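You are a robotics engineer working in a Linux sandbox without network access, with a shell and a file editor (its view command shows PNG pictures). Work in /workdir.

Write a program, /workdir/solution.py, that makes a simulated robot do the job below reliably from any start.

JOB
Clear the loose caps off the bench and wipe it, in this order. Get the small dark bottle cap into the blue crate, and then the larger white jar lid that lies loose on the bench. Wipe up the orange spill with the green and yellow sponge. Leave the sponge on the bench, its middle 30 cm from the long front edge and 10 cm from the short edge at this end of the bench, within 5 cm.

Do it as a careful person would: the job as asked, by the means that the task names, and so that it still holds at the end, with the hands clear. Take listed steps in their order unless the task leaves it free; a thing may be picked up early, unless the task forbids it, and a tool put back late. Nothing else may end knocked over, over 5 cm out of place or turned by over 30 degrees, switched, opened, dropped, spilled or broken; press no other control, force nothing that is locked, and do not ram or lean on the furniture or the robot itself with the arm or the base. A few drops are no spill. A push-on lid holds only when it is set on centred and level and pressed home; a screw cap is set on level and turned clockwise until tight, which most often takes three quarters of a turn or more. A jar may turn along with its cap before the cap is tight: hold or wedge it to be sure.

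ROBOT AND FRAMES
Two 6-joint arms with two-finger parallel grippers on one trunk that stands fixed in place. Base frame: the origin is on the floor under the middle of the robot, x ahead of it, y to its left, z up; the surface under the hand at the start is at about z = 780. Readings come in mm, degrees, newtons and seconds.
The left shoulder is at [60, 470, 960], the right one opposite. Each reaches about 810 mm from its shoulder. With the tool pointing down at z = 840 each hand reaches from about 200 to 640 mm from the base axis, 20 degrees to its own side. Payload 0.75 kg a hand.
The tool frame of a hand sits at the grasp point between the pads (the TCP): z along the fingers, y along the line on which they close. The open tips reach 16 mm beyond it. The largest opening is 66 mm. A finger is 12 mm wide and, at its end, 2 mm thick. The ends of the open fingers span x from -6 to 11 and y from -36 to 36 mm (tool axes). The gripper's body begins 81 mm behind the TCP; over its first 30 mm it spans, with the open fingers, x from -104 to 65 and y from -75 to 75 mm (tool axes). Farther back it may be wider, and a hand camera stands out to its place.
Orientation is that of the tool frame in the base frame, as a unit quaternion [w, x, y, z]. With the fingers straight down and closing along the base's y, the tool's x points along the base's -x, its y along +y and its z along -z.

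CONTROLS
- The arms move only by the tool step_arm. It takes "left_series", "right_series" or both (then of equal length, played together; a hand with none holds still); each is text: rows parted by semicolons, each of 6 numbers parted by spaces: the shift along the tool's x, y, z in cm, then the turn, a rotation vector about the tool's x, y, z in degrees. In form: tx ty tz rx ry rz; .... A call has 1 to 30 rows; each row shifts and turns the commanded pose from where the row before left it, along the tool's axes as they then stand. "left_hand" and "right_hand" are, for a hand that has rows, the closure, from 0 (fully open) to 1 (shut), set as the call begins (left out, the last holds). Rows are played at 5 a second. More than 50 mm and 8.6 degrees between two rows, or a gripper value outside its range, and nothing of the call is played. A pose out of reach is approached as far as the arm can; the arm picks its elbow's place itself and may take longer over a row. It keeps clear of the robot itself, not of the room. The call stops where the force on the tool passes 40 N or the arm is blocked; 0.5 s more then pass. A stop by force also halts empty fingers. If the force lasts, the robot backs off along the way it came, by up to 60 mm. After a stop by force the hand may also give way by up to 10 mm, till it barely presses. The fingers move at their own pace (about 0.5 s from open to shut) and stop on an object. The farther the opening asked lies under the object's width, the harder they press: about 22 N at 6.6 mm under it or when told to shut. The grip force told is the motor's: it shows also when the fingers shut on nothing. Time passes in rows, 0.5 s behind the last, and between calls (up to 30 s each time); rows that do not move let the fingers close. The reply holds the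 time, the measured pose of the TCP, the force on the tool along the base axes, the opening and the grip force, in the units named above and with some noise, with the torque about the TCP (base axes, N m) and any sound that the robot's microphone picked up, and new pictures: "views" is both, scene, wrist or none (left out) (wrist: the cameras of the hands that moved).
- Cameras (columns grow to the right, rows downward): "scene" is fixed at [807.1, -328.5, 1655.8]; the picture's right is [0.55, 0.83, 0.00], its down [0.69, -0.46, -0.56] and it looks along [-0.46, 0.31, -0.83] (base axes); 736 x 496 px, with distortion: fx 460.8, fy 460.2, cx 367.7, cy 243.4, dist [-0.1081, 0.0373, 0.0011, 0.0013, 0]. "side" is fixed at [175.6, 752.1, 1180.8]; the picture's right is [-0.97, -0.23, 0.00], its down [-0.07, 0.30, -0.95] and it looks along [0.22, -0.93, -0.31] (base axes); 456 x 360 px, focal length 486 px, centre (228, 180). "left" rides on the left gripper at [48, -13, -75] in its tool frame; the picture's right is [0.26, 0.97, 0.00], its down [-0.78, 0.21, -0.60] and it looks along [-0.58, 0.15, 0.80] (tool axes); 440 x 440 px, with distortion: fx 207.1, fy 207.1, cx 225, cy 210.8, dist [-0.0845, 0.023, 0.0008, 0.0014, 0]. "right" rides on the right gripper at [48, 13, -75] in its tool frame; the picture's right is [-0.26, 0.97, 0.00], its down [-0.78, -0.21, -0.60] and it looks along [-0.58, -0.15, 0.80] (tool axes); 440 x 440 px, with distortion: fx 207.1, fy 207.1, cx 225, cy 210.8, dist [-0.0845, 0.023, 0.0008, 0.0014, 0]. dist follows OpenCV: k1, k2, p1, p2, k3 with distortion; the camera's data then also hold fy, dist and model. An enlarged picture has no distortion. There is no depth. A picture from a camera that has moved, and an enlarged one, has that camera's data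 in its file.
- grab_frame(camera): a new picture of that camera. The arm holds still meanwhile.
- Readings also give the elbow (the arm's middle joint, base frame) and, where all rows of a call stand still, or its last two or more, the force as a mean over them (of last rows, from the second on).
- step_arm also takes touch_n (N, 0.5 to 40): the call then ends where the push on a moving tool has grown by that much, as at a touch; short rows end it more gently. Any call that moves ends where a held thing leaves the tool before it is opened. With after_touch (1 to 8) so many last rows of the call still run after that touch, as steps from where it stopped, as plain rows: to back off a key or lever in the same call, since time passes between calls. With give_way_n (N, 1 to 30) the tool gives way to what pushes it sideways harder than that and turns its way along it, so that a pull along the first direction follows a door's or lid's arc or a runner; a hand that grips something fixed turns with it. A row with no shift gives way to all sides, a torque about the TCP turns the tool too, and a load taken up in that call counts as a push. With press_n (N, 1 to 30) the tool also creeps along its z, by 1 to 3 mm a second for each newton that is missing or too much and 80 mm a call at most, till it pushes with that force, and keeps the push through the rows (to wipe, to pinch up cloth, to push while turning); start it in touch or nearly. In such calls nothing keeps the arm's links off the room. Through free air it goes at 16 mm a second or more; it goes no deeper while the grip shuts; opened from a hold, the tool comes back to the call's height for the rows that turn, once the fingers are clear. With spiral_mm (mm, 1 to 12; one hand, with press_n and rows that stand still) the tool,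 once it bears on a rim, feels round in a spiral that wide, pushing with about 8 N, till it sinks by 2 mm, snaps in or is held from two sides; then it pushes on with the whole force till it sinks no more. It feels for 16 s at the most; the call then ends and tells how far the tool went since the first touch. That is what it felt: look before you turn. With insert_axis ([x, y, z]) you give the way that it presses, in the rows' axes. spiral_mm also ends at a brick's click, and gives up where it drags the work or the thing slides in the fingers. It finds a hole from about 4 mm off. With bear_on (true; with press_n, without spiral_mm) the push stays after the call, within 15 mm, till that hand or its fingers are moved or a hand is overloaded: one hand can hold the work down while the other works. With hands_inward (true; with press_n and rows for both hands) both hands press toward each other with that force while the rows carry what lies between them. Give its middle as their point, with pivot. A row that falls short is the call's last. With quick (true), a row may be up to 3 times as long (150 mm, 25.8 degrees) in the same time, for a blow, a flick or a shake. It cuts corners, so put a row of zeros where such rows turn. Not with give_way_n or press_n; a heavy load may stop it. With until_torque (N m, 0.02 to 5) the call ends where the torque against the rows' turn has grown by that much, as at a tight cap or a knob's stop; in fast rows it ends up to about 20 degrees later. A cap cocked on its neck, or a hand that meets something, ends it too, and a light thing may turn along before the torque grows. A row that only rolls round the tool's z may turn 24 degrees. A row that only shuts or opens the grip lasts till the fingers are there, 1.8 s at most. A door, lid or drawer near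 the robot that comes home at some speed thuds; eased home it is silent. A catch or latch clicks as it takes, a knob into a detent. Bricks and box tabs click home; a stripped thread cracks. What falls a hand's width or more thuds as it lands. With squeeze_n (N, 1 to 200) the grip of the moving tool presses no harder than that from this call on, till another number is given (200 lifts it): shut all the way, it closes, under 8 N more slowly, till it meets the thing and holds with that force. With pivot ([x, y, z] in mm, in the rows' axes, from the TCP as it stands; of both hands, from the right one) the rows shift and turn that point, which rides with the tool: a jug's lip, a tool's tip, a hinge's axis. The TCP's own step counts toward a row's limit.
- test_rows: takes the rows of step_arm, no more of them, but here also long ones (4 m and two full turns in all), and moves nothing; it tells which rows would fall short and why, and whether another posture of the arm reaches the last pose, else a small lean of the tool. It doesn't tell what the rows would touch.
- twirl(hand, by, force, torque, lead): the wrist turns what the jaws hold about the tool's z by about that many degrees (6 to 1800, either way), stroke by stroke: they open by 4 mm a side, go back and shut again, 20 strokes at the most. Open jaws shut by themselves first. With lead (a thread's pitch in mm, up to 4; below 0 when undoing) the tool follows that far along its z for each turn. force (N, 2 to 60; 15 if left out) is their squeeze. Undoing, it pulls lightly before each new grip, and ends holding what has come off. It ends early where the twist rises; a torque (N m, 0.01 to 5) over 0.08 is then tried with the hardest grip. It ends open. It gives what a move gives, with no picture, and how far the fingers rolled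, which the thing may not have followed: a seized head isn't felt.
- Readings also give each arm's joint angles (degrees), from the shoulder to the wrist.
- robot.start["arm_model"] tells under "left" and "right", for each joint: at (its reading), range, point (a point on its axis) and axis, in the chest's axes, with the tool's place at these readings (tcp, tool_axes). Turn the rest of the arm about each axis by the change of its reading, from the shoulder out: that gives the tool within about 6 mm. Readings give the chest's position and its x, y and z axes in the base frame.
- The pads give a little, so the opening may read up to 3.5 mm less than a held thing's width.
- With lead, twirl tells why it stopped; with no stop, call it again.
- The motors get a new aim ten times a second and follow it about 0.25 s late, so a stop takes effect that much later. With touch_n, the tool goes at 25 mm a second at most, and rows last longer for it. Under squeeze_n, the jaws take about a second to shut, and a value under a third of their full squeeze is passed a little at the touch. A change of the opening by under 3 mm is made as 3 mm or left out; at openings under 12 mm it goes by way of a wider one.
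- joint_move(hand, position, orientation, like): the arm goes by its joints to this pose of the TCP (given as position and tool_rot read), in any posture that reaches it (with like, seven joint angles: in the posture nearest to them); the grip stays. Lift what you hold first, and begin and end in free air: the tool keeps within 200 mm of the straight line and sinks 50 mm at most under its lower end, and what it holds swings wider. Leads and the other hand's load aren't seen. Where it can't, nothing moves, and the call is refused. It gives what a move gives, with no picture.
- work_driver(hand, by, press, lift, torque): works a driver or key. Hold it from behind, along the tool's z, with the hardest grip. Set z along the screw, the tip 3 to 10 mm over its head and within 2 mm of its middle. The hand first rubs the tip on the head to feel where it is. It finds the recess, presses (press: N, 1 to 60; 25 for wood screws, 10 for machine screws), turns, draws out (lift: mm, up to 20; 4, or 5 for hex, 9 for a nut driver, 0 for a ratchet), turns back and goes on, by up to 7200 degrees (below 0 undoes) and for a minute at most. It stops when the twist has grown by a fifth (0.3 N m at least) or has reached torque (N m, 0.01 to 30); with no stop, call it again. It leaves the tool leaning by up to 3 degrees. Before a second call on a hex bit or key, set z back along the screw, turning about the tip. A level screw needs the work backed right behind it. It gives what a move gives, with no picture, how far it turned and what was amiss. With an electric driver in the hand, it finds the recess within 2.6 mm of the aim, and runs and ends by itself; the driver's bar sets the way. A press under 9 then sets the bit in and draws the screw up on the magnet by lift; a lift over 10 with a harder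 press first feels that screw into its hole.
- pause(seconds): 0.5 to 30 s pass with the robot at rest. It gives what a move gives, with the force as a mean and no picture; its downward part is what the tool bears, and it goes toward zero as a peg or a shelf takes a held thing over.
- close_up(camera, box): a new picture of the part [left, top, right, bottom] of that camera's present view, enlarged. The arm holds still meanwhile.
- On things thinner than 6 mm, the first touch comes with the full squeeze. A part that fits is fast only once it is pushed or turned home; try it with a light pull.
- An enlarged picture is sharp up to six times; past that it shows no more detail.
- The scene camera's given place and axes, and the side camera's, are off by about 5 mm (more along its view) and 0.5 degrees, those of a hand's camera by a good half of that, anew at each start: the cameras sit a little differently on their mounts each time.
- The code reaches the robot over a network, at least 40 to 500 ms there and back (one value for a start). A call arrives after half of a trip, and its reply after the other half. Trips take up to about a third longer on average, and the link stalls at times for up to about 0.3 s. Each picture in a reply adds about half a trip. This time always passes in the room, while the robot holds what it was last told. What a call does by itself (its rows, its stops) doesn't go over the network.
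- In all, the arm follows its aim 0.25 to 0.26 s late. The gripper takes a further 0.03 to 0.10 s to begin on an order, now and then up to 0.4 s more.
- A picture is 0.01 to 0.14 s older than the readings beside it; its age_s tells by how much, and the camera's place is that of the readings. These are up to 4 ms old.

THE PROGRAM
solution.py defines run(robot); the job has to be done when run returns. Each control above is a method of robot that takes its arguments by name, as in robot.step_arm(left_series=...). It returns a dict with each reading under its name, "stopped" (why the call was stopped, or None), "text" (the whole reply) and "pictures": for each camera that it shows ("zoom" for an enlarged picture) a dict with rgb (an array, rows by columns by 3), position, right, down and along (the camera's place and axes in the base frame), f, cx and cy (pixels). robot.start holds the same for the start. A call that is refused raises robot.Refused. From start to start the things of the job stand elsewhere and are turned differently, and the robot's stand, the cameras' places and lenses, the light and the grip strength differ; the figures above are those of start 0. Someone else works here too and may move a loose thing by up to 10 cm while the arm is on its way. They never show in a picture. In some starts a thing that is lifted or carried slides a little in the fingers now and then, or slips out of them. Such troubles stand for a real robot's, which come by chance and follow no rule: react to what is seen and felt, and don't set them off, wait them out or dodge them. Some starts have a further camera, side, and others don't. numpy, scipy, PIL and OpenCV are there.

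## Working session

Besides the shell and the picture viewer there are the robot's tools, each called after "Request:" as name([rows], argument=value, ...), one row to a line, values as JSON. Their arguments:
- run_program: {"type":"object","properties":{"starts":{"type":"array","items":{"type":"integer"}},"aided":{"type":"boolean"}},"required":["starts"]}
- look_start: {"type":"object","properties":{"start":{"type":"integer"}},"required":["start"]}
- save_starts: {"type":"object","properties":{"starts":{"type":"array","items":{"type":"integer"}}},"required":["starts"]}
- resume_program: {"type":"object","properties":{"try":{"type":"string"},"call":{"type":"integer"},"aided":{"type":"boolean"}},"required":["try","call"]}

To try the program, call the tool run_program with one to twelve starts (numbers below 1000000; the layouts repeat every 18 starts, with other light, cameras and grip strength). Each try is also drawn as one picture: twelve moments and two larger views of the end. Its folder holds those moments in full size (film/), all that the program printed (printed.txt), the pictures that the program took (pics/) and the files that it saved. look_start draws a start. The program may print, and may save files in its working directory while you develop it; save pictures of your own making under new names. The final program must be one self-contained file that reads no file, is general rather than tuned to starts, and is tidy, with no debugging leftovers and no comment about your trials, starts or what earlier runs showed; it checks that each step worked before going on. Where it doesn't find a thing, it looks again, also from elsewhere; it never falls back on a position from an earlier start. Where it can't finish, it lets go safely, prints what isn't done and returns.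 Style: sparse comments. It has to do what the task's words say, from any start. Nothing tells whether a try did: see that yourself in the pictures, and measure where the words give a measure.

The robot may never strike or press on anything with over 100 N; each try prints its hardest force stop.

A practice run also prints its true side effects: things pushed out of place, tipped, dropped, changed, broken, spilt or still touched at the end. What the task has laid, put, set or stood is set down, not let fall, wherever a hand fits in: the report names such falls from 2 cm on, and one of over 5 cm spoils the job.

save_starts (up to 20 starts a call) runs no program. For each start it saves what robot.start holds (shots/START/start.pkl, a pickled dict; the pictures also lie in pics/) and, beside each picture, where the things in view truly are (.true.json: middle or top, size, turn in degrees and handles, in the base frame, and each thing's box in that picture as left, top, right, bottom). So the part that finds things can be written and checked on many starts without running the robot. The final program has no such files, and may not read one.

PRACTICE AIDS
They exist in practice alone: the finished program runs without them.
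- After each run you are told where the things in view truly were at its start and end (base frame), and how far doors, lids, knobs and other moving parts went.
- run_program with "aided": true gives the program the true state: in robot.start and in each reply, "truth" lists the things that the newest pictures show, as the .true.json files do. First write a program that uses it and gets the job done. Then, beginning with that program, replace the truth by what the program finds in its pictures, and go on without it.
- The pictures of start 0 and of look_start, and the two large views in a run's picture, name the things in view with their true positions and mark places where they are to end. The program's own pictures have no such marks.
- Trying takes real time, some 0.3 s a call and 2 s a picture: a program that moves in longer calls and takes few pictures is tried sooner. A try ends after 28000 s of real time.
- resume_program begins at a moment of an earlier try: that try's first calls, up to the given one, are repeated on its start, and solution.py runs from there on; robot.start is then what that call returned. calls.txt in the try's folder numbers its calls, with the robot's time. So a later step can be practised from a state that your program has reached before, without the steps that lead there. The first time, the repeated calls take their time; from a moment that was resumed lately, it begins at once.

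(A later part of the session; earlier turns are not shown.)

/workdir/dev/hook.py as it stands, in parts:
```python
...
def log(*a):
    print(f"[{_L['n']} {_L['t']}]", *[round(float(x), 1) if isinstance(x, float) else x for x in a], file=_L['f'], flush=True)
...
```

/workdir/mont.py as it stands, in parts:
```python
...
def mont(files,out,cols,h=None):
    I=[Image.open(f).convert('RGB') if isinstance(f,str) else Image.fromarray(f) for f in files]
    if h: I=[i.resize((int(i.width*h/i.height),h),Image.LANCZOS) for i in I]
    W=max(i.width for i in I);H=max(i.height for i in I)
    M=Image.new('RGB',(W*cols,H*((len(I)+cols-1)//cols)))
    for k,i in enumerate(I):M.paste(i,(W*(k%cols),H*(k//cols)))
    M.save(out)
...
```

```bash
cd /workdir && cat dev/p2_see.py
```

```text
from p1_geom import *  # dev


def coloured(image, name):
    r, g, b = np.moveaxis(cv2.GaussianBlur(image, (0, 0), 0.8), -1, 0)
    if name == "crate":
        return (b > 1.5 * r + 0.17) & (b > 1.25 * g)
    if name == "green":
        return (g > 1.25 * r + 0.02) & (g > 1.08 * b + 0.02)
    if name == "yellow":
        return (g > 1.6 * b + 0.05) & (r > g) & (r < 1.3 * g)
    return (r > 0.45) & (r > 1.13 * g + 0.02) & (g > 1.1 * b) & (r - g > 0.55 * (g - b))


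def circle(radius, count=48):
    normals = heading(np.arange(count) * 360 / count)
    return radius * normals, normals


def rectangle(length, width, corner, count=14):
    points, normals = [], []
    for k, (depth, span) in enumerate([(length, width), (width, length)] * 2):
        out, along = heading(90 * k), heading(90 * k + 90)
        steps = np.linspace(-1, 1, count)[:, None] * (span / 2 - corner)
        points.append(out * depth / 2 + steps * along)
        normals.append(np.tile(out, (count, 1)))
    return np.vstack(points), np.vstack(normals)


RADIUS = {"cap": 19.2, "lid": 27.6, "bottle": 32.0, "glass": 39.0}
SIZE = {"crate": np.array([300.0, 225.0]), "sponge": np.array([92.5, 62.5])}
HEIGHT = {"cap": 15.0, "lid": 14.5, "sponge": 31.0, "crate": 100.0, "spill": 1.0,
          "bottle": 225.0, "glass": 115.0}
# The height at which a thing's colour ends on the side that faces the camera.
SKIRT = {"cap": 1.0, "lid": 14.0, "sponge": 26.0, "crate": 1.0, "spill": 1.0}


class Thing:
    """Something upright that stands at xy, turned by yaw."""

    def __init__(self, name, xy, yaw=0.0, score=1.0, shape=None):
        self.name, self.xy, self.yaw, self.score = name, np.array(xy, float), float(yaw), score
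        self.foot = BENCH
        if shape is None:
            shape = rectangle(*SIZE[name], 11) if name in SIZE else circle(RADIUS[name])
        self.shape = shape

    @property
    def axes(self):
        return np.array([heading(self.yaw), heading(self.yaw + 90)])

    def outline(self, eye):
        """Points and tangents of the outline that it shows to a camera at eye."""
        points, normals = self.shape[0] @ self.axes + self.xy, self.shape[1] @ self.axes
        facing = np.sum((eye[:2] - points) * normals, 1) > 0
        z = self.foot + np.where(facing, SKIRT[self.name], HEIGHT[self.name])
        return at(points, z), np.cross(at(normals, 0), UP)


def find_edges(view, name, points, tangents, reach):
    """Near each projected outline point, the pixel where the cue falls off outward."""
    pixels = view.project(points)
    along = unit(view.project(points + 0.5 * tangents) - pixels)
    normals = np.c_[along[:, 1], -along[:, 0]]
    steps = np.arange(-reach - 3, reach + 3.1, 0.5)
    lines = pixels[:, None] + steps[:, None] * normals[:, None]
    profile = sample(view.cue(name), lines)
    drop = np.nan_to_num(-2 * ndimage.gaussian_filter1d(profile, 1.6, 1, order=1, truncate=2.5))
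    weight = np.where(np.abs(steps) <= reach, 1 - 0.4 * (steps / reach) ** 2, 0)
    best = np.clip(np.argmax(drop * weight, 1), 1, len(steps) - 2)
    before, peak, after = (drop[np.arange(len(best)), best + k] for k in (-1, 0, 1))
    found = (peak > 0.018) & (peak >= before) & (peak >= after) & (np.minimum(before, after) > 0)
    shift = steps[best] + 0.25 * (after - before) / np.maximum(2 * peak - before - after, 1e-6)
    return pixels + np.where(found, shift, 0)[:, None] * normals, normals, found


def refine(view, thing, reaches=(5, 2.5)):
    """Fit a thing's outline to the picture. Its score is the share of the outline that is seen."""
    for reach in reaches:
        points, tangents = thing.outline(view.eye)
        scale = view.focal[0] / norm(points.mean(0) - view.eye)
        edges, normals, found = find_edges(view, thing.name, points, tangents, max(2.5, reach * scale))
        middle = at(thing.xy, 0)

        def misses(x):
            moved = (points - middle) @ rot(UP * x[2]).T + middle + at(x[:2], 0)
            return np.r_[np.sum((view.project(moved) - edges) * normals, 1)[found], x / 20]

        slack = max(0.7, 0.7 * scale)
        fit = least_squares(misses, np.zeros(3), loss="cauchy", f_scale=slack)
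        score = np.sum(np.abs(fit.fun[:-3]) < 2 * slack) / len(points)
        thing = Thing(thing.name, thing.xy + fit.x[:2], thing.yaw + fit.x[2], score, thing.shape)
    return thing


def shifted(plan, offset):
    """The plan's value at that offset (mm) from each cell."""
    return sample(plan, ((GRID + offset - ORIGIN) / CELL)[..., ::-1])


def peaks(score, count):
    score = np.nan_to_num(score)
    cells = np.argwhere((score == ndimage.maximum_filter(score, 15)) & (score > 0))
    order = np.argsort(-score[tuple(cells.T)])[:count]
    return [(GRID[i, j], score[i, j]) for i, j in cells[order]]


def blobs(mask, least_area):
    labels, _ = ndimage.label(mask)
    areas = np.bincount(labels.ravel())[1:] * CELL ** 2
    return [labels == k + 1 for k in np.argsort(-areas) if areas[k] >= least_area]


def bounding_box(points):
    """Middle, length and width, and the heading of the length."""
    middle, size, angle = cv2.minAreaRect(points.astype(np.float32))
    return np.array(middle), np.sort(size)[::-1], angle if size[0] >= size[1] else angle + 90


def find_disc(view, name, area):
    """The cap or the lid, within an area of the plan."""
    radius = RADIUS[name]

    def traits(z):
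        r, g, b = np.moveaxis(np.log(cv2.GaussianBlur(view.plan(z), (0, 0), 1.3) + 0.05), -1, 0)
        return np.dstack([g, g - r, g - b])

    top, foot = traits(BENCH + HEIGHT[name]), traits(BENCH)
    votes = 0
    for out in circle(1, 16)[1]:
        inner = shifted(top, out * (radius - 7))
        facing = ((view.eye[:2] - GRID) @ out > radius)[..., None]
        outer = np.where(facing, shifted(foot, out * (radius + 7)), shifted(top, out * (radius + 7)))
        light, green, yellow = np.moveaxis(inner, -1, 0)
        step = inner - outer
        if name == "lid":
            fits = (light > -0.25) & (np.abs(green - 0.05) < 0.09) & (np.abs(yellow) < 0.12)
            contrast = step[..., 0] / 0.25 + np.clip(step[..., 1] / 0.1, 0, 0.5)
        else:
            fits = (light < 0.1) & (light > -1.3) & (np.abs(green - 0.1) < 0.085) & (np.abs(yellow - 0.05) < 0.11)
            contrast = np.where(outer[..., 2] < -0.3, 0.6, step[..., 1] / 0.045)
        votes = votes + fits * np.clip(np.nan_to_num(contrast), -0.5, 1) / 16
    best = None
    for xy, vote in peaks(votes * area, 3):
        if vote > 0.45:
            thing = refine(view, Thing(name, xy))
            thing.score *= vote
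            if thing.score > (best.score if best else 0.3):
                best = thing
    return best


def find_sponge(view, area):
    best = None
    for blob in blobs(coloured(view.plan(BENCH + HEIGHT["sponge"]), "green") & area, 2000)[:4]:
        middle, size, yaw = bounding_box(GRID[blob])
        if size[0] < 135:
            for turn in (0, 90):
                thing = refine(view, Thing("sponge", middle, yaw + turn), (12, 6, 2.5))
                if thing.score > (best.score if best else 0.55):
                    best = thing
    return best


def find_small(view, name, area):
    return find_sponge(view, area) if name == "sponge" else find_disc(view, name, area)


def same_place(known, seen):
    turn = abs((seen.yaw - known.yaw + 90) % 180 - 90) if known.name in SIZE else 0
    return norm(seen.xy - known.xy) < (14 if known.name in ("bottle", "glass") else 8) and turn < 8


def find_crate(view):
    """The crate, its yaw pointing to the end that holds the bags."""
    footprint = np.ones(GRID.shape[:2], bool)
    for z in (0, HEIGHT["crate"]):
        blue = coloured(view.plan(BENCH + z), "crate")
        parts = blobs(ndimage.binary_dilation(blue, iterations=5), 20000)
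        if not parts:
            return None
        hull = cv2.convexHull(cv2.findNonZero((parts[0] & blue).astype(np.uint8)))
        footprint &= cv2.fillConvexPoly(np.zeros(blue.shape, np.uint8), hull, 1) > 0
    if not footprint.any():
        return None
    middle, _, yaw = bounding_box(GRID[footprint])
    crate = refine(view, Thing("crate", middle, yaw), (25, 12, 5))
    if crate.score < 0.3:
        return None
    local = (GRID - crate.xy) @ crate.axes.T
    plan = view.plan(BENCH + 80)
    pale = (plan[..., 0] > 0.58 * plan[..., 2]) & (plan[..., 1] > 0.55)
    pale &= np.all(np.abs(local) < SIZE["crate"] / 2 - 15, -1)
    if np.sum(np.sign(local[pale, 0])) < 0:
        crate.yaw += 180
    return crate


def wet_cells(view, area):
    """The cells of the plan that show the orange liquid, with the highlights on it."""
    orange = coloured(view.plan(BENCH + HEIGHT["spill"]), "spill") & area
    return ndimage.binary_fill_holes(ndimage.binary_closing(orange, iterations=3))


def spill_outline(wet):
    contours = cv2.findContours(wet.astype(np.uint8), cv2.RETR_EXTERNAL, cv2.CHAIN_APPROX_NONE)[0]
    points = ORIGIN + CELL * max(contours, key=len)[:, 0, ::-1]
    points = ndimage.gaussian_filter1d(points, 1.5, 0, mode="wrap")
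    along = unit(np.roll(points, -1, 0) - np.roll(points, 1, 0))
    normals, middle = np.c_[along[:, 1], -along[:, 0]], points.mean(0)
    normals *= np.sign(np.sum((points - middle) * normals))
    return Thing("spill", middle, shape=((points - middle)[::3], normals[::3]))


def ring_votes(view, radius, z):
    """For each cell, how well a thin bright ring at that height shows around it."""
    grey = view.plan(z).mean(2)
    votes = 0
    for out in circle(1, 32)[1]:
        inner, ring, outer = (shifted(grey, out * (radius + d)) for d in (-5, 0, 5))
        votes = votes + np.nan_to_num(np.clip((ring - np.maximum(inner, outer)) / 0.05, 0, 1) - 0.15)
    return ndimage.maximum_filter(votes / 32, 5)


def label_votes(view):
    """For each cell, how well the bottle's label, green with a pale band, shows above it."""
    front = unit(view.eye[:2] - GRID)
    side = front @ np.array([[0.0, 1.0], [-1.0, 0.0]])
    r, g, b = np.moveaxis(cv2.GaussianBlur(view.image, (5, 5), 1.0), -1, 0)
    green = np.where(np.isnan(g), np.nan, (g > 1.1 * r + 0.01) & (g > b) & (g < 0.7)).astype(np.float32)

    def share(heights, offsets):
        seen = [sample(green, view.project(at(GRID + ahead * front + aside * side, BENCH + z)))
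                for z in heights for ahead, aside in offsets]
        return np.nan_to_num(seen, nan=0.2).mean(0)

    face = RADIUS["bottle"] * heading(np.array([-55, -25, 0, 25, 55]))
    beside = [(0, -42), (0, 42)]
    return (0.6 * share((55, 80), face) + 0.6 * share((142, 160), face)
            - 0.6 * share((105, 122), face) - 0.6 * share((70, 150), beside))


def find_upright(views, name, area, known=None):
    """The bottle or the glass, from all views together. A known place has a head start."""
    top = BENCH + HEIGHT[name]
    if name == "glass":
        votes = sum(ring_votes(view, RADIUS[name] - 1.5, top) for view in views)
    else:
        votes = sum(label_votes(view) + 0.6 * ring_votes(view, 17, top) for view in views)
    if known:
        votes = np.where(norm(GRID - known.xy) < 10, np.maximum(votes, 0.4) + 0.35, votes)
    return next((Thing(name, xy, score=vote) for xy, vote in peaks(votes * area, 1) if vote > 0.6), None)


def border_cells(view, inward):
    """Cells on an edge where a pale surface begins, going in that direction."""
    plan = cv2.GaussianBlur(view.plan(BENCH), (5, 5), 0.8)
    grey = np.where(plan.max(2) < 1.3 * plan.min(2) + 0.05, plan[..., 1], np.nan).astype(np.float32)
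    across, along = 2 * heading(inward), 2 * heading(inward + 90)
    rise, slant = (shifted(grey, d) - shifted(grey, -d) for d in (across, along))
    crest = (rise >= shifted(rise, across)) & (rise > shifted(rise, -across))
    return crest & (rise > 0.05) & (rise > 2 * np.abs(slant)) & (shifted(grey, 8 * across) > 0.45)


def find_corner(views, inside):
    """The bench's corner, and as its yaw the heading of the short edge, from a point on the bench."""
    depths = np.arange(-450, -20, 1.0)

    def support(cells, inward):
        depth = np.sort(cells @ heading(inward))
        return np.searchsorted(depth, depths + 3) - np.searchsorted(depth, depths - 3)

    borders = []
    for inward in (0, -90):
        near = np.abs((GRID - inside) @ heading(inward + 90)) < 220
        borders.append((np.vstack([GRID[border_cells(view, inward) & near] for view in views]) - inside, inward))
    yaw = max(np.arange(-20, 20.1, 0.5), key=lambda a: sum(support(cells, a + inward).max() for cells, inward in borders))
    xy = inside
    for cells, inward in borders:
        counts = ndimage.gaussian_filter1d(support(cells, yaw + inward) * CELL, 1.0)
        lines = (counts == ndimage.maximum_filter1d(counts, 13)) & (counts > max(120, 0.45 * counts.max()))
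        if not lines.any():
            return None
        xy = xy + depths[lines][-1] * heading(yaw + inward)
    return Thing("corner", xy, yaw, shape=())
```

```bash
cd /workdir && ls runs runs/005_start0 && cat runs/005_start0/out.txt | cut -c1-220
```

```text
runs:
002_start0
003_start1
003_start11
003_start15
003_start8
004_start8
005_start0

runs/005_start0:
calls.txt
film
film.png
log.pkl
out.txt
pics
printed.txt
snap001_6.png
snap002_8.png
snap003_10.png
snap004_13.png
snap005_16.png
snap006_20.png
snap007_27.png
snap008_33.png
snap009_35.png
snap010_37.png
snap011_39.png
snap012_42.png
snap013_45.png
snap014_48.png
snap015_55.png
snap016_62.png
snap017_64.png
snap018_66.png
snap019_69.png
snap020_72.png
snap021_86.png
snap022_95.png
solution.py
[0 0] survey crate [(array([ 421.7, -222.6]), 352, 0.7)] was None
[0 0] survey sponge [(array([366.8, 186.2]), 91, 1.0)] was None
[0 0] survey cap [(array([349.3, -23.3]), 1, 0.96)] was None
[0 0] survey lid [(array([488.5, -22.1]), 16, 1.0)] was None
[0 0] survey bottle [(array([ 678., -148.]), 0, 1.24)] was None
[0 0] survey glass [(array([634.,  68.]), 0, 1.71)] was None
[0 0] corner (array([255.3, 261.9]), 0.5)
[0 0] grasp right [349.3 -23.3 788.   -7.5  -2.7 -70. ] 27.2
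[0 0] travel left [ 250.  390. 1060.    0.    0.    0.] via 1060.0 margin 81.0
[1 9.6]       true lid38.0 [350. -20. 788.] 0
[1 9.6]       true sample crate225.0 [ 421. -221.  830.] 0
[1 9.6]       true lid56.0 [490. -20. 787.] 0
[1 9.6]       true sponge [370. 190. 796.] 
[1 9.6] travel right [349.3 -23.3 958.   -7.5  -2.7 -70. ] via 1089.0 margin 71.6
[2 15.6]       true drinking glass78.0 [639.  71. 838.] 0
[2 15.6]       true drink bottle64.0 [ 680. -147.  892.] 0
[6 24.6] sight cap (array([0.1, 0.2]), -3.4, 0.85) pad [351.6 -22.1 858.   -6.7  -3.1 -70.1] err [ 0.6 -6.1 -1.5 -0.9  1.2  0.1 -1.8] 2
[6 24.6]    miss [-0.2  2.4] 58.0
[8 29.2] sight cap (array([0. , 0.2]), 23.0, 0.85) pad [349.3 -23.2 815.9  -6.7  -3.1 -70.1] err [ 0.8 -6.2 -1.3 -0.9  1.2  0.1 -1.8] 3
[8 29.2]    miss [-0.  -0.1] 15.9
[10 32.2] sight cap (array([0.1, 0.2]), -13.8, 0.65) pad [349.5 -22.5 807.2  -6.7  -3.3 -70. ] err [ 0.9 -6.3 -1.1 -0.8  1.1  0.1 -1.9] 4
[10 32.2]    miss [-0.5  0.3] 7.2
[14 41.3]    gripped 36.6 [348.8 -23.6 786.3  -6.8  -3.2 -69.8] [-0.6 -0.5 -1.7  0.7 -0.5  0.2] [-3.6 -4.6  5.5]
[15 43.2]       true lid38.0 [345. -27. 790.] 2
[16 44.4] place [ 326.7 -208.5  790.3    1.     6.9  171.6] 23.4 [-96.  -0.]
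[16 44.4] travel right [ 326.7 -208.5  940.3    1.     6.9  171.6] via 940.3 margin 21.7
[17 51.8]       true lid38.0 [339. -88. 922.] 12
[18 58.8]       true lid38.0 [ 326. -201.  927.] 1
[19 60.3]       true lid38.0 [ 324. -206.  929.] 1
[21 65.1]       true lid38.0 [ 326. -206.  815.] 2
[22 66.8]       true lid38.0 [ 327. -206.  799.] 2
[23 68.5]       true lid38.0 [ 327. -205.  792.] 1
[23 68.5]    put [ 0.9  0.7  1.   1.2 -0.9  0.1] [ 2.7  2.2 12.2]
[25 74.4]       true lid38.0 [ 326. -208.  792.] 0
[27 77.7] grasp right [488.5 -22.1 788.  -12.3 -33.8 160. ] 28.5
[27 77.7] travel right [488.5 -22.1 958.  -12.3 -33.8 160. ] via 958.0 margin 17.5
[33 95.1] sight lid (array([0.1, 0.1]), 5.8, 0.92) pad [484.5 -28.3 845.4 -11.9 -34.3 158.9] err [ 0.6 -7.2 -2.6 -0.2  0.1 -0.1 -1.1] 7
[33 95.1]    miss [1.7 7.4] 45.9
[35 99.1] sight lid (array([0., 0.]), 2.6, 0.67) pad [487.9 -20.3 817.4 -11.5 -34.3 159.6] err [ 0.4 -6.8 -2.2 -0.2 -0.2 -0.1 -1. ] 8
[35 99.1]    miss [ 1.3 -1.4] 17.9
[37 102.3] sight lid (array([-0.,  0.]), 4.6, 0.6) pad [490.4 -20.1 810.4 -11.  -34.5 159.6] err [ 0.6 -6.8 -1.8 -0.2 -0.3 -0.1 -0.9] 9
[37 102.3]    miss [-1.1 -2.5] 10.9
[39 105.5] sight lid (array([-0.,  0.]), -29.1, 0.6) pad [488.4 -23.8 799.4 -11.5 -34.1 159.6] err [ 0.8 -7.  -1.5 -0.1 -0.3 -0.1 -0.9] 10
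[39 105.5]    miss [-0.5  1.7] -0.1
[43 113.3]       true lid56.0 [491. -18. 787.] 0
[43 113.3]    gripped 55.1 [489.9 -20.4 788.5 -11.6 -34.3 159.8] [ 1.3  1.6  0.5  0.7 -0.4 -0.2] [2.8 4.8 3.4]
[44 115.2]       true lid56.0 [489. -21. 788.] 1
[45 116.3] place [ 360.1 -228.6  792.5   -0.    -0.   149.1] 7.3 [-60. -15.]
[45 116.3] travel right [ 360.1 -228.6  942.5    0.     0.   149.1] via 980.0 margin 12.4
[46 123.8]       true lid56.0 [ 361. -220.  970.] 37
[47 125.3]       true lid56.0 [ 360. -222.  945.] 36
[49 130.0]       true lid56.0 [ 363. -222.  823.] 36
[50 132.0]       true lid38.0 [ 328. -208.  792.] 0
[50 132.0]       true sample crate225.0 [ 423. -221.  830.] 0
[50 132.0]       true lid56.0 [ 361. -223.  804.] 28
[51 134.1]       true lid38.0 [ 331. -207.  792.] 0
[51 134.1]       true sample crate225.0 [ 425. -222.  830.] 0
[51 134.1]       true lid56.0 [ 362. -221.  800.] 19
[51 134.1]    put [ 2.6  4.5  4.7  2.1 -1.6  0.5] [ 2.4  5.7 18.9]
[53 139.3]       true lid38.0 [ 326. -211.  792.] 0
[53 139.3]       true lid56.0 [ 353. -229.  800.] 19
[55 142.6] grasp sponge [366.8 186.2 794.    0.    0.  -89.5] 99.0
[55 142.6] travel right [ 250. -390. 1060.    0.    0.    0.] via 1060.0 margin 23.4
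[57 152.3] travel left [366.8 186.2 964.    0.    0.  -89.5] via 1060.0 margin 81.0
[62 165.7] sight sponge (array([-0.1,  0.1]), -0.7, 0.96) pad [369.6 185.3 873.1  -0.4  -0.6 -88.6] err [-6.8 -6.5  0.1 -3.6  2.   0.3 -2.3] 3
[62 165.7]    miss [1.  2.8] 57.1
[64 170.1] sight sponge (array([0., 0.]), -0.7, 0.91) pad [367.8 184.9 830.9  -0.1  -0.4 -89. ] err [-6.  -6.4  0.4 -3.3  2.   0.3 -2.8] 4
[64 170.1]    miss [1.3 1.1] 14.9
[66 172.8] sight sponge (array([0., 0.]), -0.4, 0.91) pad [367.  185.7 824.1  -0.7  -0.7 -89.7] err [-5.8 -6.5  0.4 -3.2  2.   0.4 -3.1] 5
[66 172.8]    miss [0.5 0.2] 8.1
[70 182.6]    gripped 35.9 [366.3 187.  792.3  -0.6  -0.6 -89.9] [-0.5  0.7 -1.7 -0.6 -0.6  0. ] [-0.5  0.6  5.3]
[71 184.6]       true sponge [363. 196. 799.] 
[72 185.8] wipe (21.40076053180493, array([[ 421.5,  133.1,  792.3,   -0.5,    0.3, -120. ],
       [ 371.7,   46.9,  792.3,   -0.5,    0.3, -120. ],
       [ 394.6,   33.7,  792.3,   -0.5,    0.3, -120. ],
       [ 444.3,  119.9,  792.3,   -0.5,    0.3, -120. ],
       [ 467.2,  106.7,  792.3,   -0.5,    0.3, -120. ],
       [ 417.4,   20.5,  792.3,   -0.5,    0.3, -120. ]]))
[72 185.8] travel left [ 421.5  133.1  817.3   -0.5    0.3 -120. ] via 817.3 margin 79.2
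[73 188.8]       true sponge [421. 140. 814.] 
[74 190.5]       true sponge [424. 138. 799.] 
[75 191.8]       true sponge [426. 136. 796.] 
[75 191.8]    stroke [ 1.7 -1.7  6.2 -0.3 -0.3  0.3] [-8.2  7.   8.4] 30.7
[76 195.3]       true sponge [383.  55. 796.] 
[76 195.3]    stroke [ 8.5  3.   4.8 -0.2 -0.7  0.2] [-9.9 18.8  5.9] 30.3
[77 197.0]       true sponge [396.  37. 796.] 
[77 197.0]    stroke [-0.2 -2.2  4.4 -0.3 -0.4  0.1] [-16.1  19.5   5.2] 30.3
[78 200.5]       true sponge [442. 109. 796.] 
[78 200.5]    stroke [ -4.8 -14.    3.4  -1.1  -0.1  -0.6] [  9.7 -18.7   7.5] 30.7
[79 202.2]       true sponge [468. 108. 796.] 
[79 202.2]    stroke [-1.5 -3.5  4.1 -0.6 -0.   0.1] [-19.   15.2   6.5] 30.7
[80 205.8]       true sponge [427.  29. 796.] 
[80 205.8]    stroke [ 7.   3.2  4.3 -0.3 -0.5  0.3] [-15.1  22.    4.1] 30.3
[81 209.3]       true sponge [465.  96. 796.] 
[81 209.3]    stroke [ -5.1 -14.4   2.9  -1.1  -0.1  -0.7] [ 12.5 -19.9   7.1] 30.7
[82 211.0]       true sponge [453. 117. 796.] 
[82 211.0]    stroke [ 4.3 -6.9  3.3 -1.  -0.7 -0.3] [ 17.4 -16.2   6. ] 30.7
[83 214.6]       true sponge [405.  41. 796.] 
[83 214.6]    stroke [ 7.7  2.4  3.9 -0.2 -0.6  0.2] [-11.8  20.2   4.9] 30.3
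[84 216.3]       true sponge [386.  49. 796.] 
[84 216.3]    stroke [11.4 -1.6  2.3 -0.8 -0.9  0.2] [ 16.6 -17.5   5.4] 30.7
[85 219.8]       true sponge [421. 123. 796.] 
[85 219.8]    stroke [ -3.5 -13.    2.8  -1.1  -0.1  -0.6] [  7.9 -16.3   6.5] 30.7
[87 224.0]       true sponge [420. 139. 800.] 
[87 224.0] leave [ 556.1  164.5  792.3   -6.5    1.1 -100. ] 25.8
[87 224.0] travel left [ 556.1  164.5  817.3   -6.5    1.1 -100. ] via 817.3 margin 5.4
[88 227.3]       true sponge [561. 169. 819.] 
[90 230.2]       true sponge [563. 168. 806.] 
[91 232.3]       true sponge [563. 168. 798.] 
[91 232.3]    put [ 1.5 -1.2  1.4 -0.6 -0.6 -0.2] [ 4.2 -3.3  6.5]
[92 234.8]       true sponge [561. 168. 796.] 
[93 237.1]       true sponge [553. 170. 796.] 
[94 239.2]       true sponge [538. 173. 796.] 
[95 240.4] travel left [ 250.  390. 1060.    0.    0.    0.] via 1060.0 margin 25.2
[97 248.8] real 480.6
```

View /workdir/runs/005_start0/film.png

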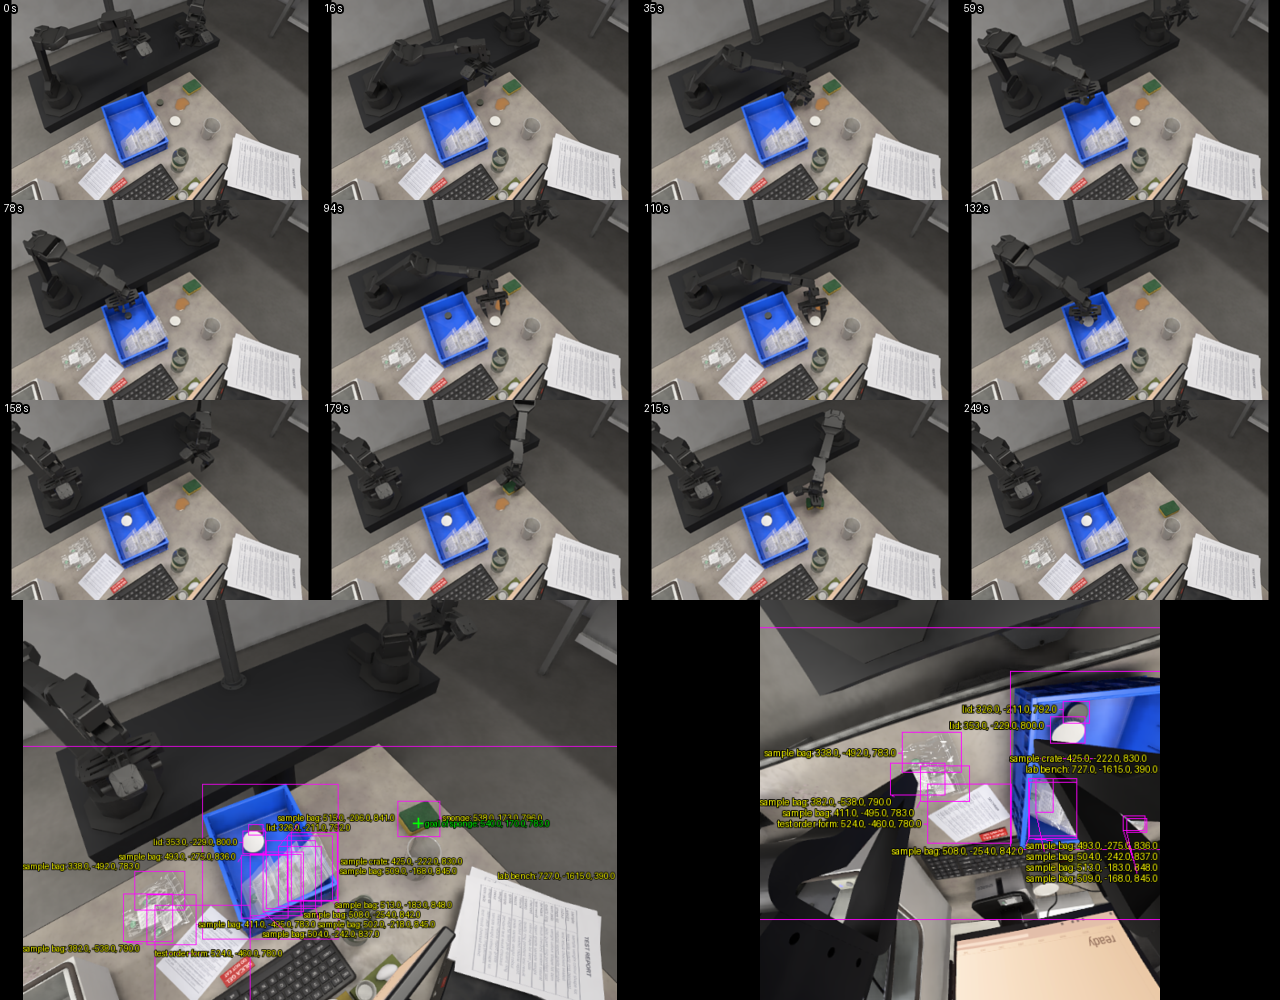

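```bash
cd /workdir && cat mont.py && python -c "
from mont import mont
import glob
mont(sorted(glob.glob('runs/005_start0/snap*.png')),'/tmp/m.png',6,300)
" && cat runs/005_start0/printed.txt && cat dev/tu.py && nproc && free -g
```

```text
import sys
from PIL import Image
def mont(files,out,cols,h=None):
    I=[Image.open(f).convert('RGB') if isinstance(f,str) else Image.fromarray(f) for f in files]
    if h: I=[i.resize((int(i.width*h/i.height),h),Image.LANCZOS) for i in I]
    W=max(i.width for i in I);H=max(i.height for i in I)
    M=Image.new('RGB',(W*cols,H*((len(I)+cols-1)//cols)))
    for k,i in enumerate(I):M.paste(i,(W*(k%cols),H*(k//cols)))
    M.save(out)
if __name__=='__main__':
    mont(sys.argv[4:],sys.argv[1],int(sys.argv[2]),int(sys.argv[3]))
import sys,pickle,json,glob,time;sys.path[:0]=['dev','.']
import numpy as np
from mont import mont
np.set_printoptions(precision=1,suppress=True,linewidth=200)
def tidy(things,T=None):
    T={} if T is None else T
    for t in things:
        n=t['name'];c=np.array(t['centre'])
        if n=='lid':
            if t['size'][0]<60:T['cap' if t['size'][0]<40 else 'lid']=(c,0)
        elif n=='sample crate':T['crate']=(c,t['yaw']+90)
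        elif n=='sponge':
            K=np.array(t['corners'])[:,:2];e=max([K[1]-K[0]+K[2]-K[3],K[2]-K[1]+K[3]-K[0]],key=np.linalg.norm);T[n]=(c,np.degrees(np.arctan2(e[1],e[0])))
        elif n=='drink bottle':T['bottle']=(c,0)
        elif n=='drinking glass':T['glass']=(c,0)
        elif n=='lab bench':T['bench']=(c+[-483,1885,390],0);T.setdefault('glass',(c+[-88,1686,448],0))
    return T
def truth(s):
    T={}
    for f in glob.glob(f'shots/{s}/pics/*.true.json'):tidy(json.load(open(f))['things'],T)
    return T
def start(s):return pickle.load(open(f'shots/{s}/start.pkl','rb'))
def starts():return sorted(int(f.split('/')[1]) for f in glob.glob('shots/*'))
def show(t,T,n,mod=180):
    if t is None:return f'{n} ---------------'
    d=t.xy-T[n][0][:2] if n in T else t.xy
    a=(t.yaw-T[n][1]+mod/2)%mod-mod/2 if n in('crate','sponge') else None
    return f'{n} {d[0]:4.0f} {d[1]:4.0f}'+(f' {a:5.1f}' if a is not None else '')+f' s{t.score:.2f}'
2
               total        used        free      shared  buff/cache   available
Mem:               3           0           3           0           0           3
Swap:              0           0           0
```

View /tmp/m.png

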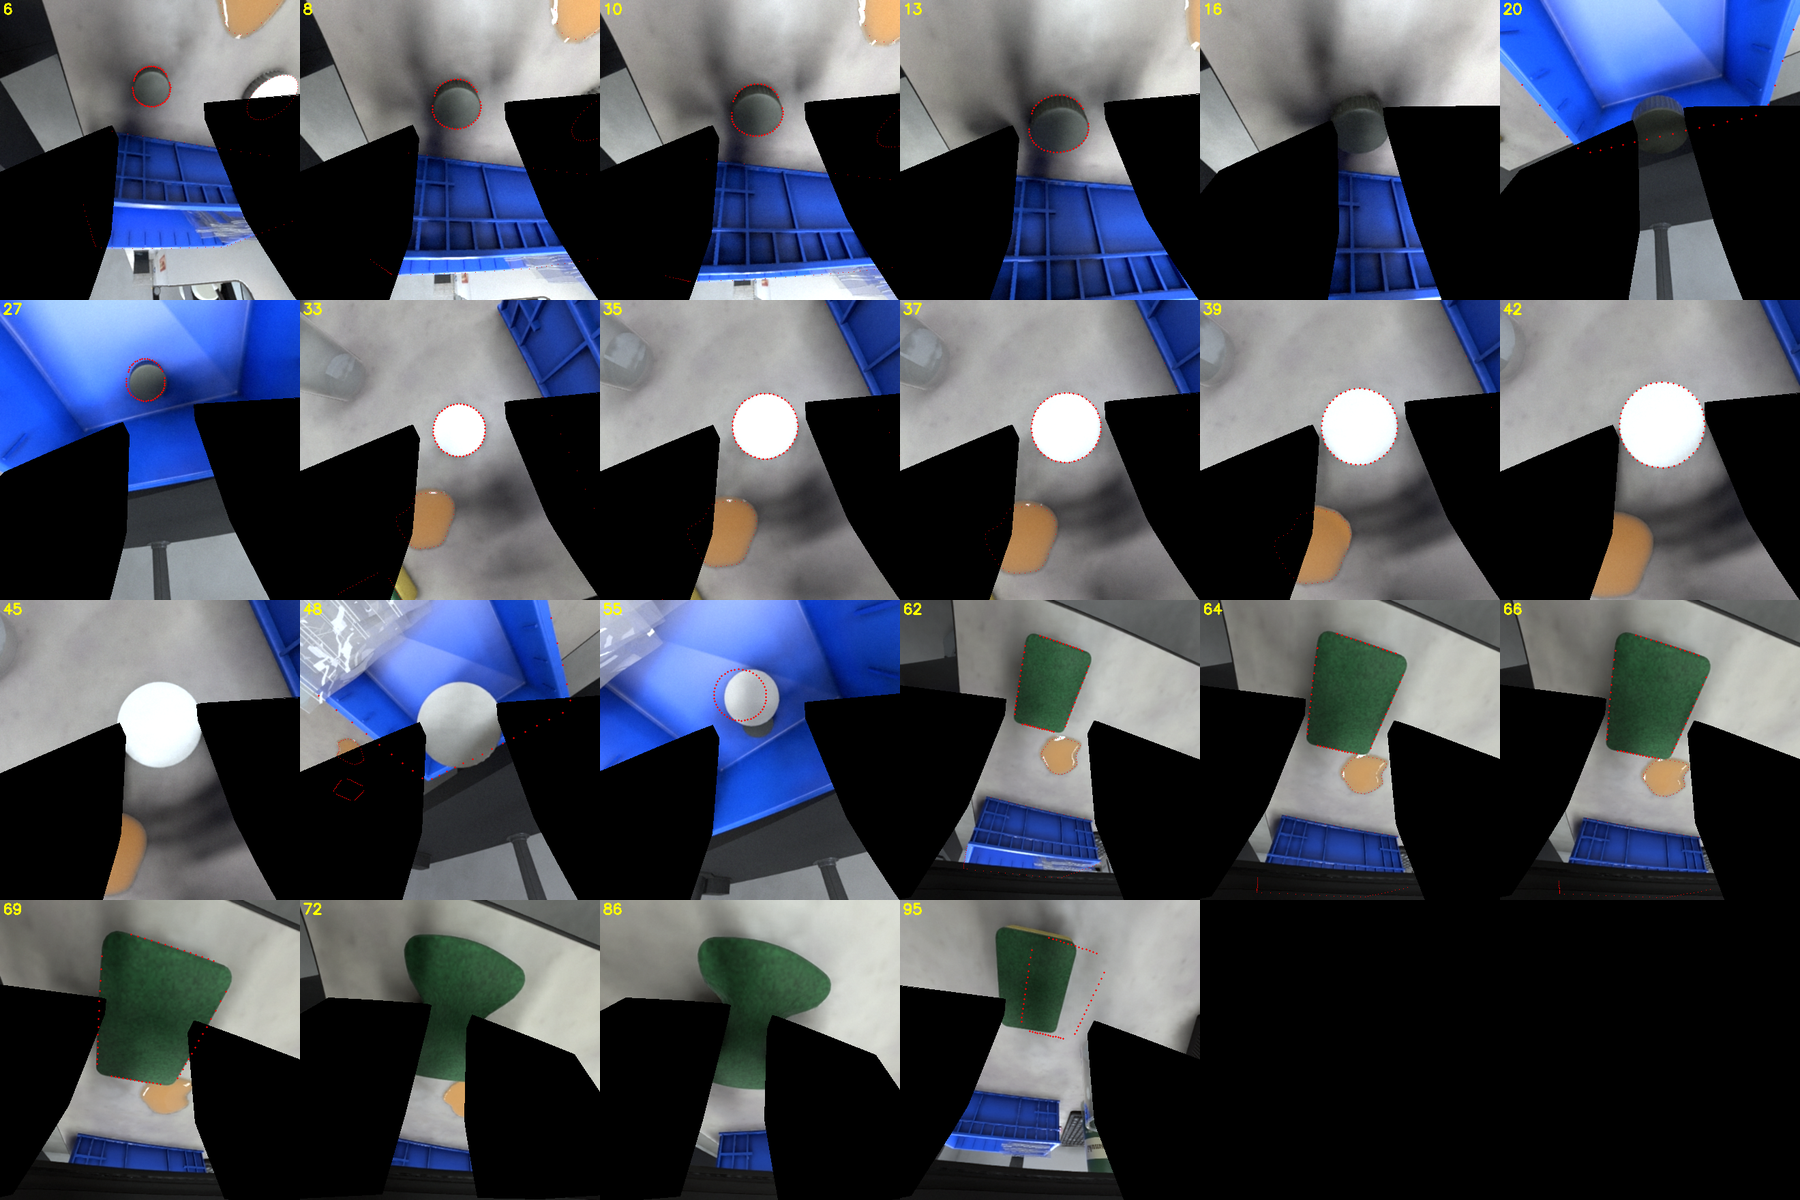

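```bash
cd /workdir && python -c "
import pickle,numpy as np
np.set_printoptions(precision=1,suppress=True,linewidth=200)
from scipy.spatial.transform import Rotation as R
L=pickle.load(open('runs/005_start0/log.pkl','rb'))
for i in list(range(13,17))+list(range(68,73))+list(range(86,98)):
    n,k,r=L[i]
    s='left' if i>56 else 'right'
    if s+'_position' not in r: continue
    A=R.from_quat(np.roll(r[s+'_tool_rot'],-1)).as_matrix()
    sp=[t for t in r.get('truth',[]) if t['name']=='sponge']
    print(i,r['t'],n,len(k.get(s+'_series','').split(';')),np.array(r[s+'_position']),A[:,2]*57.3,r[s+'_opening'],r[s+'_grip_force'],np.array(r[s+'_contact_force']),sp and sp[0]['centre'], np.array(r[s+'_joint angles']))
print(L[93][2]['text']); print(L[93][2].keys())
for i in (92,93,94,97): print([t for t in L[i][2]['truth'] if t['name']=='sponge'])
for i,(n,k,r) in enumerate(L):
    for c,p in r.get('pictures',{}).items():
        if c in('left','right'): print(i,c,p['rgb'].reshape(-1,3).mean(0),end=' | ')
"; ls runs/005_start0/film runs/005_start0/pics | head -80 | tr '\n' ' '
```

```text
13 37.5 step_arm 1 [349.  -18.  800.3] [  4.3  -5.8 -56.8] 65.9 0.1 [2.1 3.  6. ] [370.0, 190.0, 796.0] [ 59.9  49.6   0.   62.   -7.   71.3 134.3]
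14 41.3 step_arm 7 [348.3 -18.8 798.7] [  4.3  -5.9 -56.8] 36.6 10.5 [-3.6 -4.6  5.5] [370.0, 190.0, 796.0] [ 59.9  49.7   0.   62.3  -7.   71.2 134.3]
15 43.2 step_arm 5 [344.8 -25.7 800.1] [  3.1  -8.  -56.7] 36.6 10.3 [-3.6 -7.2 -5.9] [370.0, 190.0, 796.0] [ 59.9  49.7   0.   62.1  -7.   73.7 134.2]
16 44.4 step_arm 1 [345.4 -24.9 801.4] [  3.1  -7.9 -56.7] 36.6 10.5 [-3.8 -7.4 -5.8] [370.0, 190.0, 796.0] [ 59.9  49.6   0.   61.9  -7.   73.8 134.2]
68 177.5 step_arm 5 [372.2 189.4 804.1] [  2.4   2.4 -57.2] 65.9 0.1 [ 1.1 -3.3  5.7] [370.0, 190.0, 796.0] [ 43.6  27.5   0.  103.1  -4.6  49.4 -46.9]
69 178.7 step_arm 1 [372.  189.6 803.8] [  2.4   2.4 -57.2] 65.9 0.0 [ 1.5 -2.   4.9] [370.0, 190.0, 796.0] [ 43.6  27.5   0.  103.1  -4.6  49.4 -46.9]
70 182.6 step_arm 7 [372.  190.6 802.9] [  2.6   2.6 -57.2] 35.9 8.9 [-0.5  0.6  5.3] [370.0, 191.0, 796.0] [ 43.6  27.6   0.  103.3  -4.9  49.3 -46.6]
71 184.6 step_arm 5 [365.8 196.3 808.1] [  0.7   4.3 -57.1] 30.7 10.3 [ 1.6 -2.8 -9.4] [363.0, 196.0, 799.0] [ 43.6  27.    0.  103.   -4.6  52.5 -47. ]
72 185.8 step_arm 1 [366.6 195.8 809.7] [  0.9   4.1 -57.1] 30.3 9.9 [-1.4  1.4 -7.5] [364.0, 196.0, 800.0] [ 43.6  26.8   0.  103.   -4.6  52.6 -47. ]
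86 220.9 step_arm 1 [422.4 124.6 798.7] [  1.8   1.6 -57.3] 30.7 10.8 [  6.9 -16.4   6.8] [421.0, 124.0, 796.0] [ 44.6  40.7   0.   79.5  -2.8  59.8 -78.1]
87 224.0 step_arm 7 [422.1 139.3 809.3] [  0.1   3.8 -57.2] 30.0 10.2 [ 2.1 -3.1 -9. ] [420.0, 139.0, 800.0] [ 43.6  39.5   0.   79.5  -3.2  63.6 -78.3]
88 227.3 step_arm 12 [561.6 168.5 827.6] [  0.9  -3.4 -57.2] 30.0 10.2 [-26.3  14.2  -0.7] [561.0, 169.0, 819.0] [ 30.2  55.6   0.   44.6   2.5  77.3 -74.4]
89 228.4 step_arm 1 [561.7 168.5 827.6] [  0.9  -3.4 -57.2] 30.0 9.9 [-25.1  12.6   0.5] [561.0, 169.0, 819.0] [ 30.2  55.7   0.   44.5   2.5  77.3 -74.4]
90 230.2 step_arm 4 [563.1 167.9 815.1] [  1.2  -3.6 -57.2] 30.0 10.7 [ 1.9 -1.1  3.7] [563.0, 168.0, 806.0] [ 30.1  56.6   0.   45.2   2.6  75.4 -74.4]
91 232.3 step_arm 6 [563.  168.2 804.6] [  1.4  -3.8 -57.2] 30.0 10.4 [ 4.2 -3.3  6.5] [563.0, 168.0, 798.0] [ 30.1  56.9   0.   46.6   2.7  73.3 -74.4]
92 234.8 step_arm 7 [561.2 169.5 798.5] [  0.8  -3.4 -57.2] 65.9 0.0 [ 5.7 -2.9  4.2] [561.0, 168.0, 796.0] [ 30.   57.5   0.   46.7   2.7  73.4 -74.1]
93 237.1 step_arm 7 [554.4 173.2 802.9] [ -1.5  -2.2 -57.2] 65.9 0.0 [-0.4 -0.9 -7.7] [553.0, 170.0, 796.0] [ 30.1  57.5   0.   45.6   2.7  77.  -74.1]
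94 239.2 step_arm 6 [557.4 172.4 865.2] [  0.5  -3.6 -57.2] 65.9 0.1 [12.1 -7.2 -5.6] [538.0, 173.0, 796.0] [ 29.9  52.3   0.   43.8   2.8  81.7 -74. ]
95 240.4 step_arm 1 [557.4 172.5 865.6] [  0.5  -3.6 -57.2] 65.9 0.1 [11.9 -6.3 -6.1] [538.0, 173.0, 796.0] [ 29.9  52.2   0.   43.8   2.8  81.8 -74. ]
96 247.5 step_arm 30 [ 270.7  388.9 1064.5] [  1.8   2.5 -57.2] 65.9 0.0 [10.1 -4.4  4.8] [538.0, 173.0, 796.0] [ 23.6 -25.7   0.  114.2  -2.9  90.9  16.4]
97 248.8 step_arm 2 [ 260.2  396.9 1064.4] [  1.9   2.8 -57.2] 65.9 0.1 [10.1 -6.2  4.5] [538.0, 173.0, 796.0] [ 23.1 -28.2   0.  116.1  -3.3  91.5  19.3]
t: 237.1
left_position: [554.4, 173.2, 802.9]
left_tool_rot: [0.007, 0.785, 0.619, -0.022]
left_contact_force: [-0.4, -0.9, -7.7]
left_moment: [-0.23, -0.29, 0.01]
left_opening: 65.9
left_grip_force: 0.0
left_joint angles: [30.1, 57.5, 0.0, 45.6, 2.7, 77.0, -74.1]
left_elbow: [307.1, 327.0, 1071.0]
right_position: [249.1, -392.1, 1061.7]
right_tool_rot: [-0.001, 0.02, 1.0, 0.007]
right_contact_force: [0.7, 1.1, 0.6]
right_moment: [0.0, 0.0, 0.05]
right_opening: 65.9
right_grip_force: 0.1
right_joint angles: [21.6, -29.5, 0.0, 117.4, 0.8, 91.9, 23.9]
right_elbow: [-28.8, -504.9, 1250.0]
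left joints allow a turn about the tool's z of: [100.0, -250.0]
chest position: [0.0, 0.1, 959.9]
chest axes: [[1.0, 0.0, 0.0], [0.0, 1.0, 0.0], [0.0, 0.0, 1.0]]
dict_keys(['stopped', 'text', 't', 'left_position', 'left_tool_rot', 'left_contact_force', 'left_moment', 'left_opening', 'left_grip_force', 'left_joint angles', 'left_elbow', 'right_position', 'right_tool_rot', 'right_contact_force', 'right_moment', 'right_opening', 'right_grip_force', 'right_joint angles', 'right_elbow', "left joints allow a turn about the tool's z of", 'chest position', 'chest axes', 'truth', 'pictures'])
[{'name': 'sponge', 'centre': [561.0, 168.0, 796.0], 'corners': [[599.0, 206.0, 783.0], [540.0, 218.0, 809.0], [523.0, 130.0, 809.0], [582.0, 118.0, 783.0]], 'top_z': 812.0}]
[{'name': 'sponge', 'centre': [553.0, 170.0, 796.0], 'corners': [[589.0, 210.0, 783.0], [529.0, 219.0, 809.0], [517.0, 130.0, 809.0], [577.0, 122.0, 783.0]], 'top_z': 812.0}]
[{'name': 'sponge', 'centre': [538.0, 173.0, 796.0], 'corners': [[574.0, 213.0, 783.0], [515.0, 222.0, 783.0], [502.0, 133.0, 797.0], [561.0, 125.0, 809.0]], 'top_z': 812.0}]
[{'name': 'sponge', 'centre': [538.0, 173.0, 796.0], 'corners': [[574.0, 213.0, 783.0], [515.0, 222.0, 783.0], [502.0, 133.0, 797.0], [561.0, 125.0, 809.0]], 'top_z': 812.0}]
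0 right [90.4 88.8 91.2] | 0 left [87.4 80.6 78.3] | 4 right [86.2 86.1 93.3] | 6 right [84.6 84.3 93.2] | 8 right [72.  71.3 79.3] | 10 right [70.5 69.8 77.7] | 13 right [66.8 66.9 76.7] | 16 right [60.3 59.2 64.6] | 20 right [ 55.8  68.4 107.7] | 27 right [ 47.5  63.5 114.4] | 31 right [95.6 93.3 94.6] | 33 right [101.6  97.5  97.9] | 35 right [108.7 102.9 100.6] | 37 right [107.2 101.2  98.3] | 39 right [111.1 104.7 101.4] | 42 right [112.7 105.5 100.5] | 45 right [104.9  99.1  95.7] | 48 right [ 81.8  88.  110.7] | 55 right [ 57.6  73.5 123.9] | 60 left [74.3 68.6 66.9] | 62 left [88.  81.8 78.7] | 64 left [88.9 82.8 76.8] | 66 left [83.8 78.2 72.2] | 69 left [78.6 74.2 66.4] | 72 left [67.4 62.8 56.5] | 86 left [81.4 76.1 68.6] | 95 left [89.9 83.4 79.3] | runs/005_start0/film: 00_0s.png 01_16s.png 02_35s.png 03_59s.png 04_78s.png 05_94s.png 06_110s.png 07_132s.png 08_158s.png 09_179s.png 10_215s.png 11_249s.png  runs/005_start0/pics: 000_left.json 000_left.png 000_right.json 000_right.png 000_scene.json 000_scene.png 000_side.json 000_side.png 005_scene.json 005_scene.png 006_right.json 006_right.png 009_right.json 009_right.png 011_right.json 011_right.png 014_right.json 014_right.png 018_right.json 018_right.png 022_right.json 022_right.png 028_right.json 028_right.png 037_right.json 037_right.png 042_scene.json 042_scene.png 043_right.json 043_right.png 046_right.json 046_right.png 048_right.json 048_right.png 051_right.json 051_right.png 054_right.json 054_right.png 057_right.json 057_right.png 061_right.json 061_right.png 066_right.json 066_right.png 075_right.json 075_right.png 081_scene.json 081_scene.png 082_left.json 082_left.png 084_left.json 084_left.png 087_left.json 087_left.png 089_left.json 089_left.png 092_left.json 092_left.png 096_left.json 096_left.png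 113_left.json 113_left.png 123_left.json 123_left.png 
```

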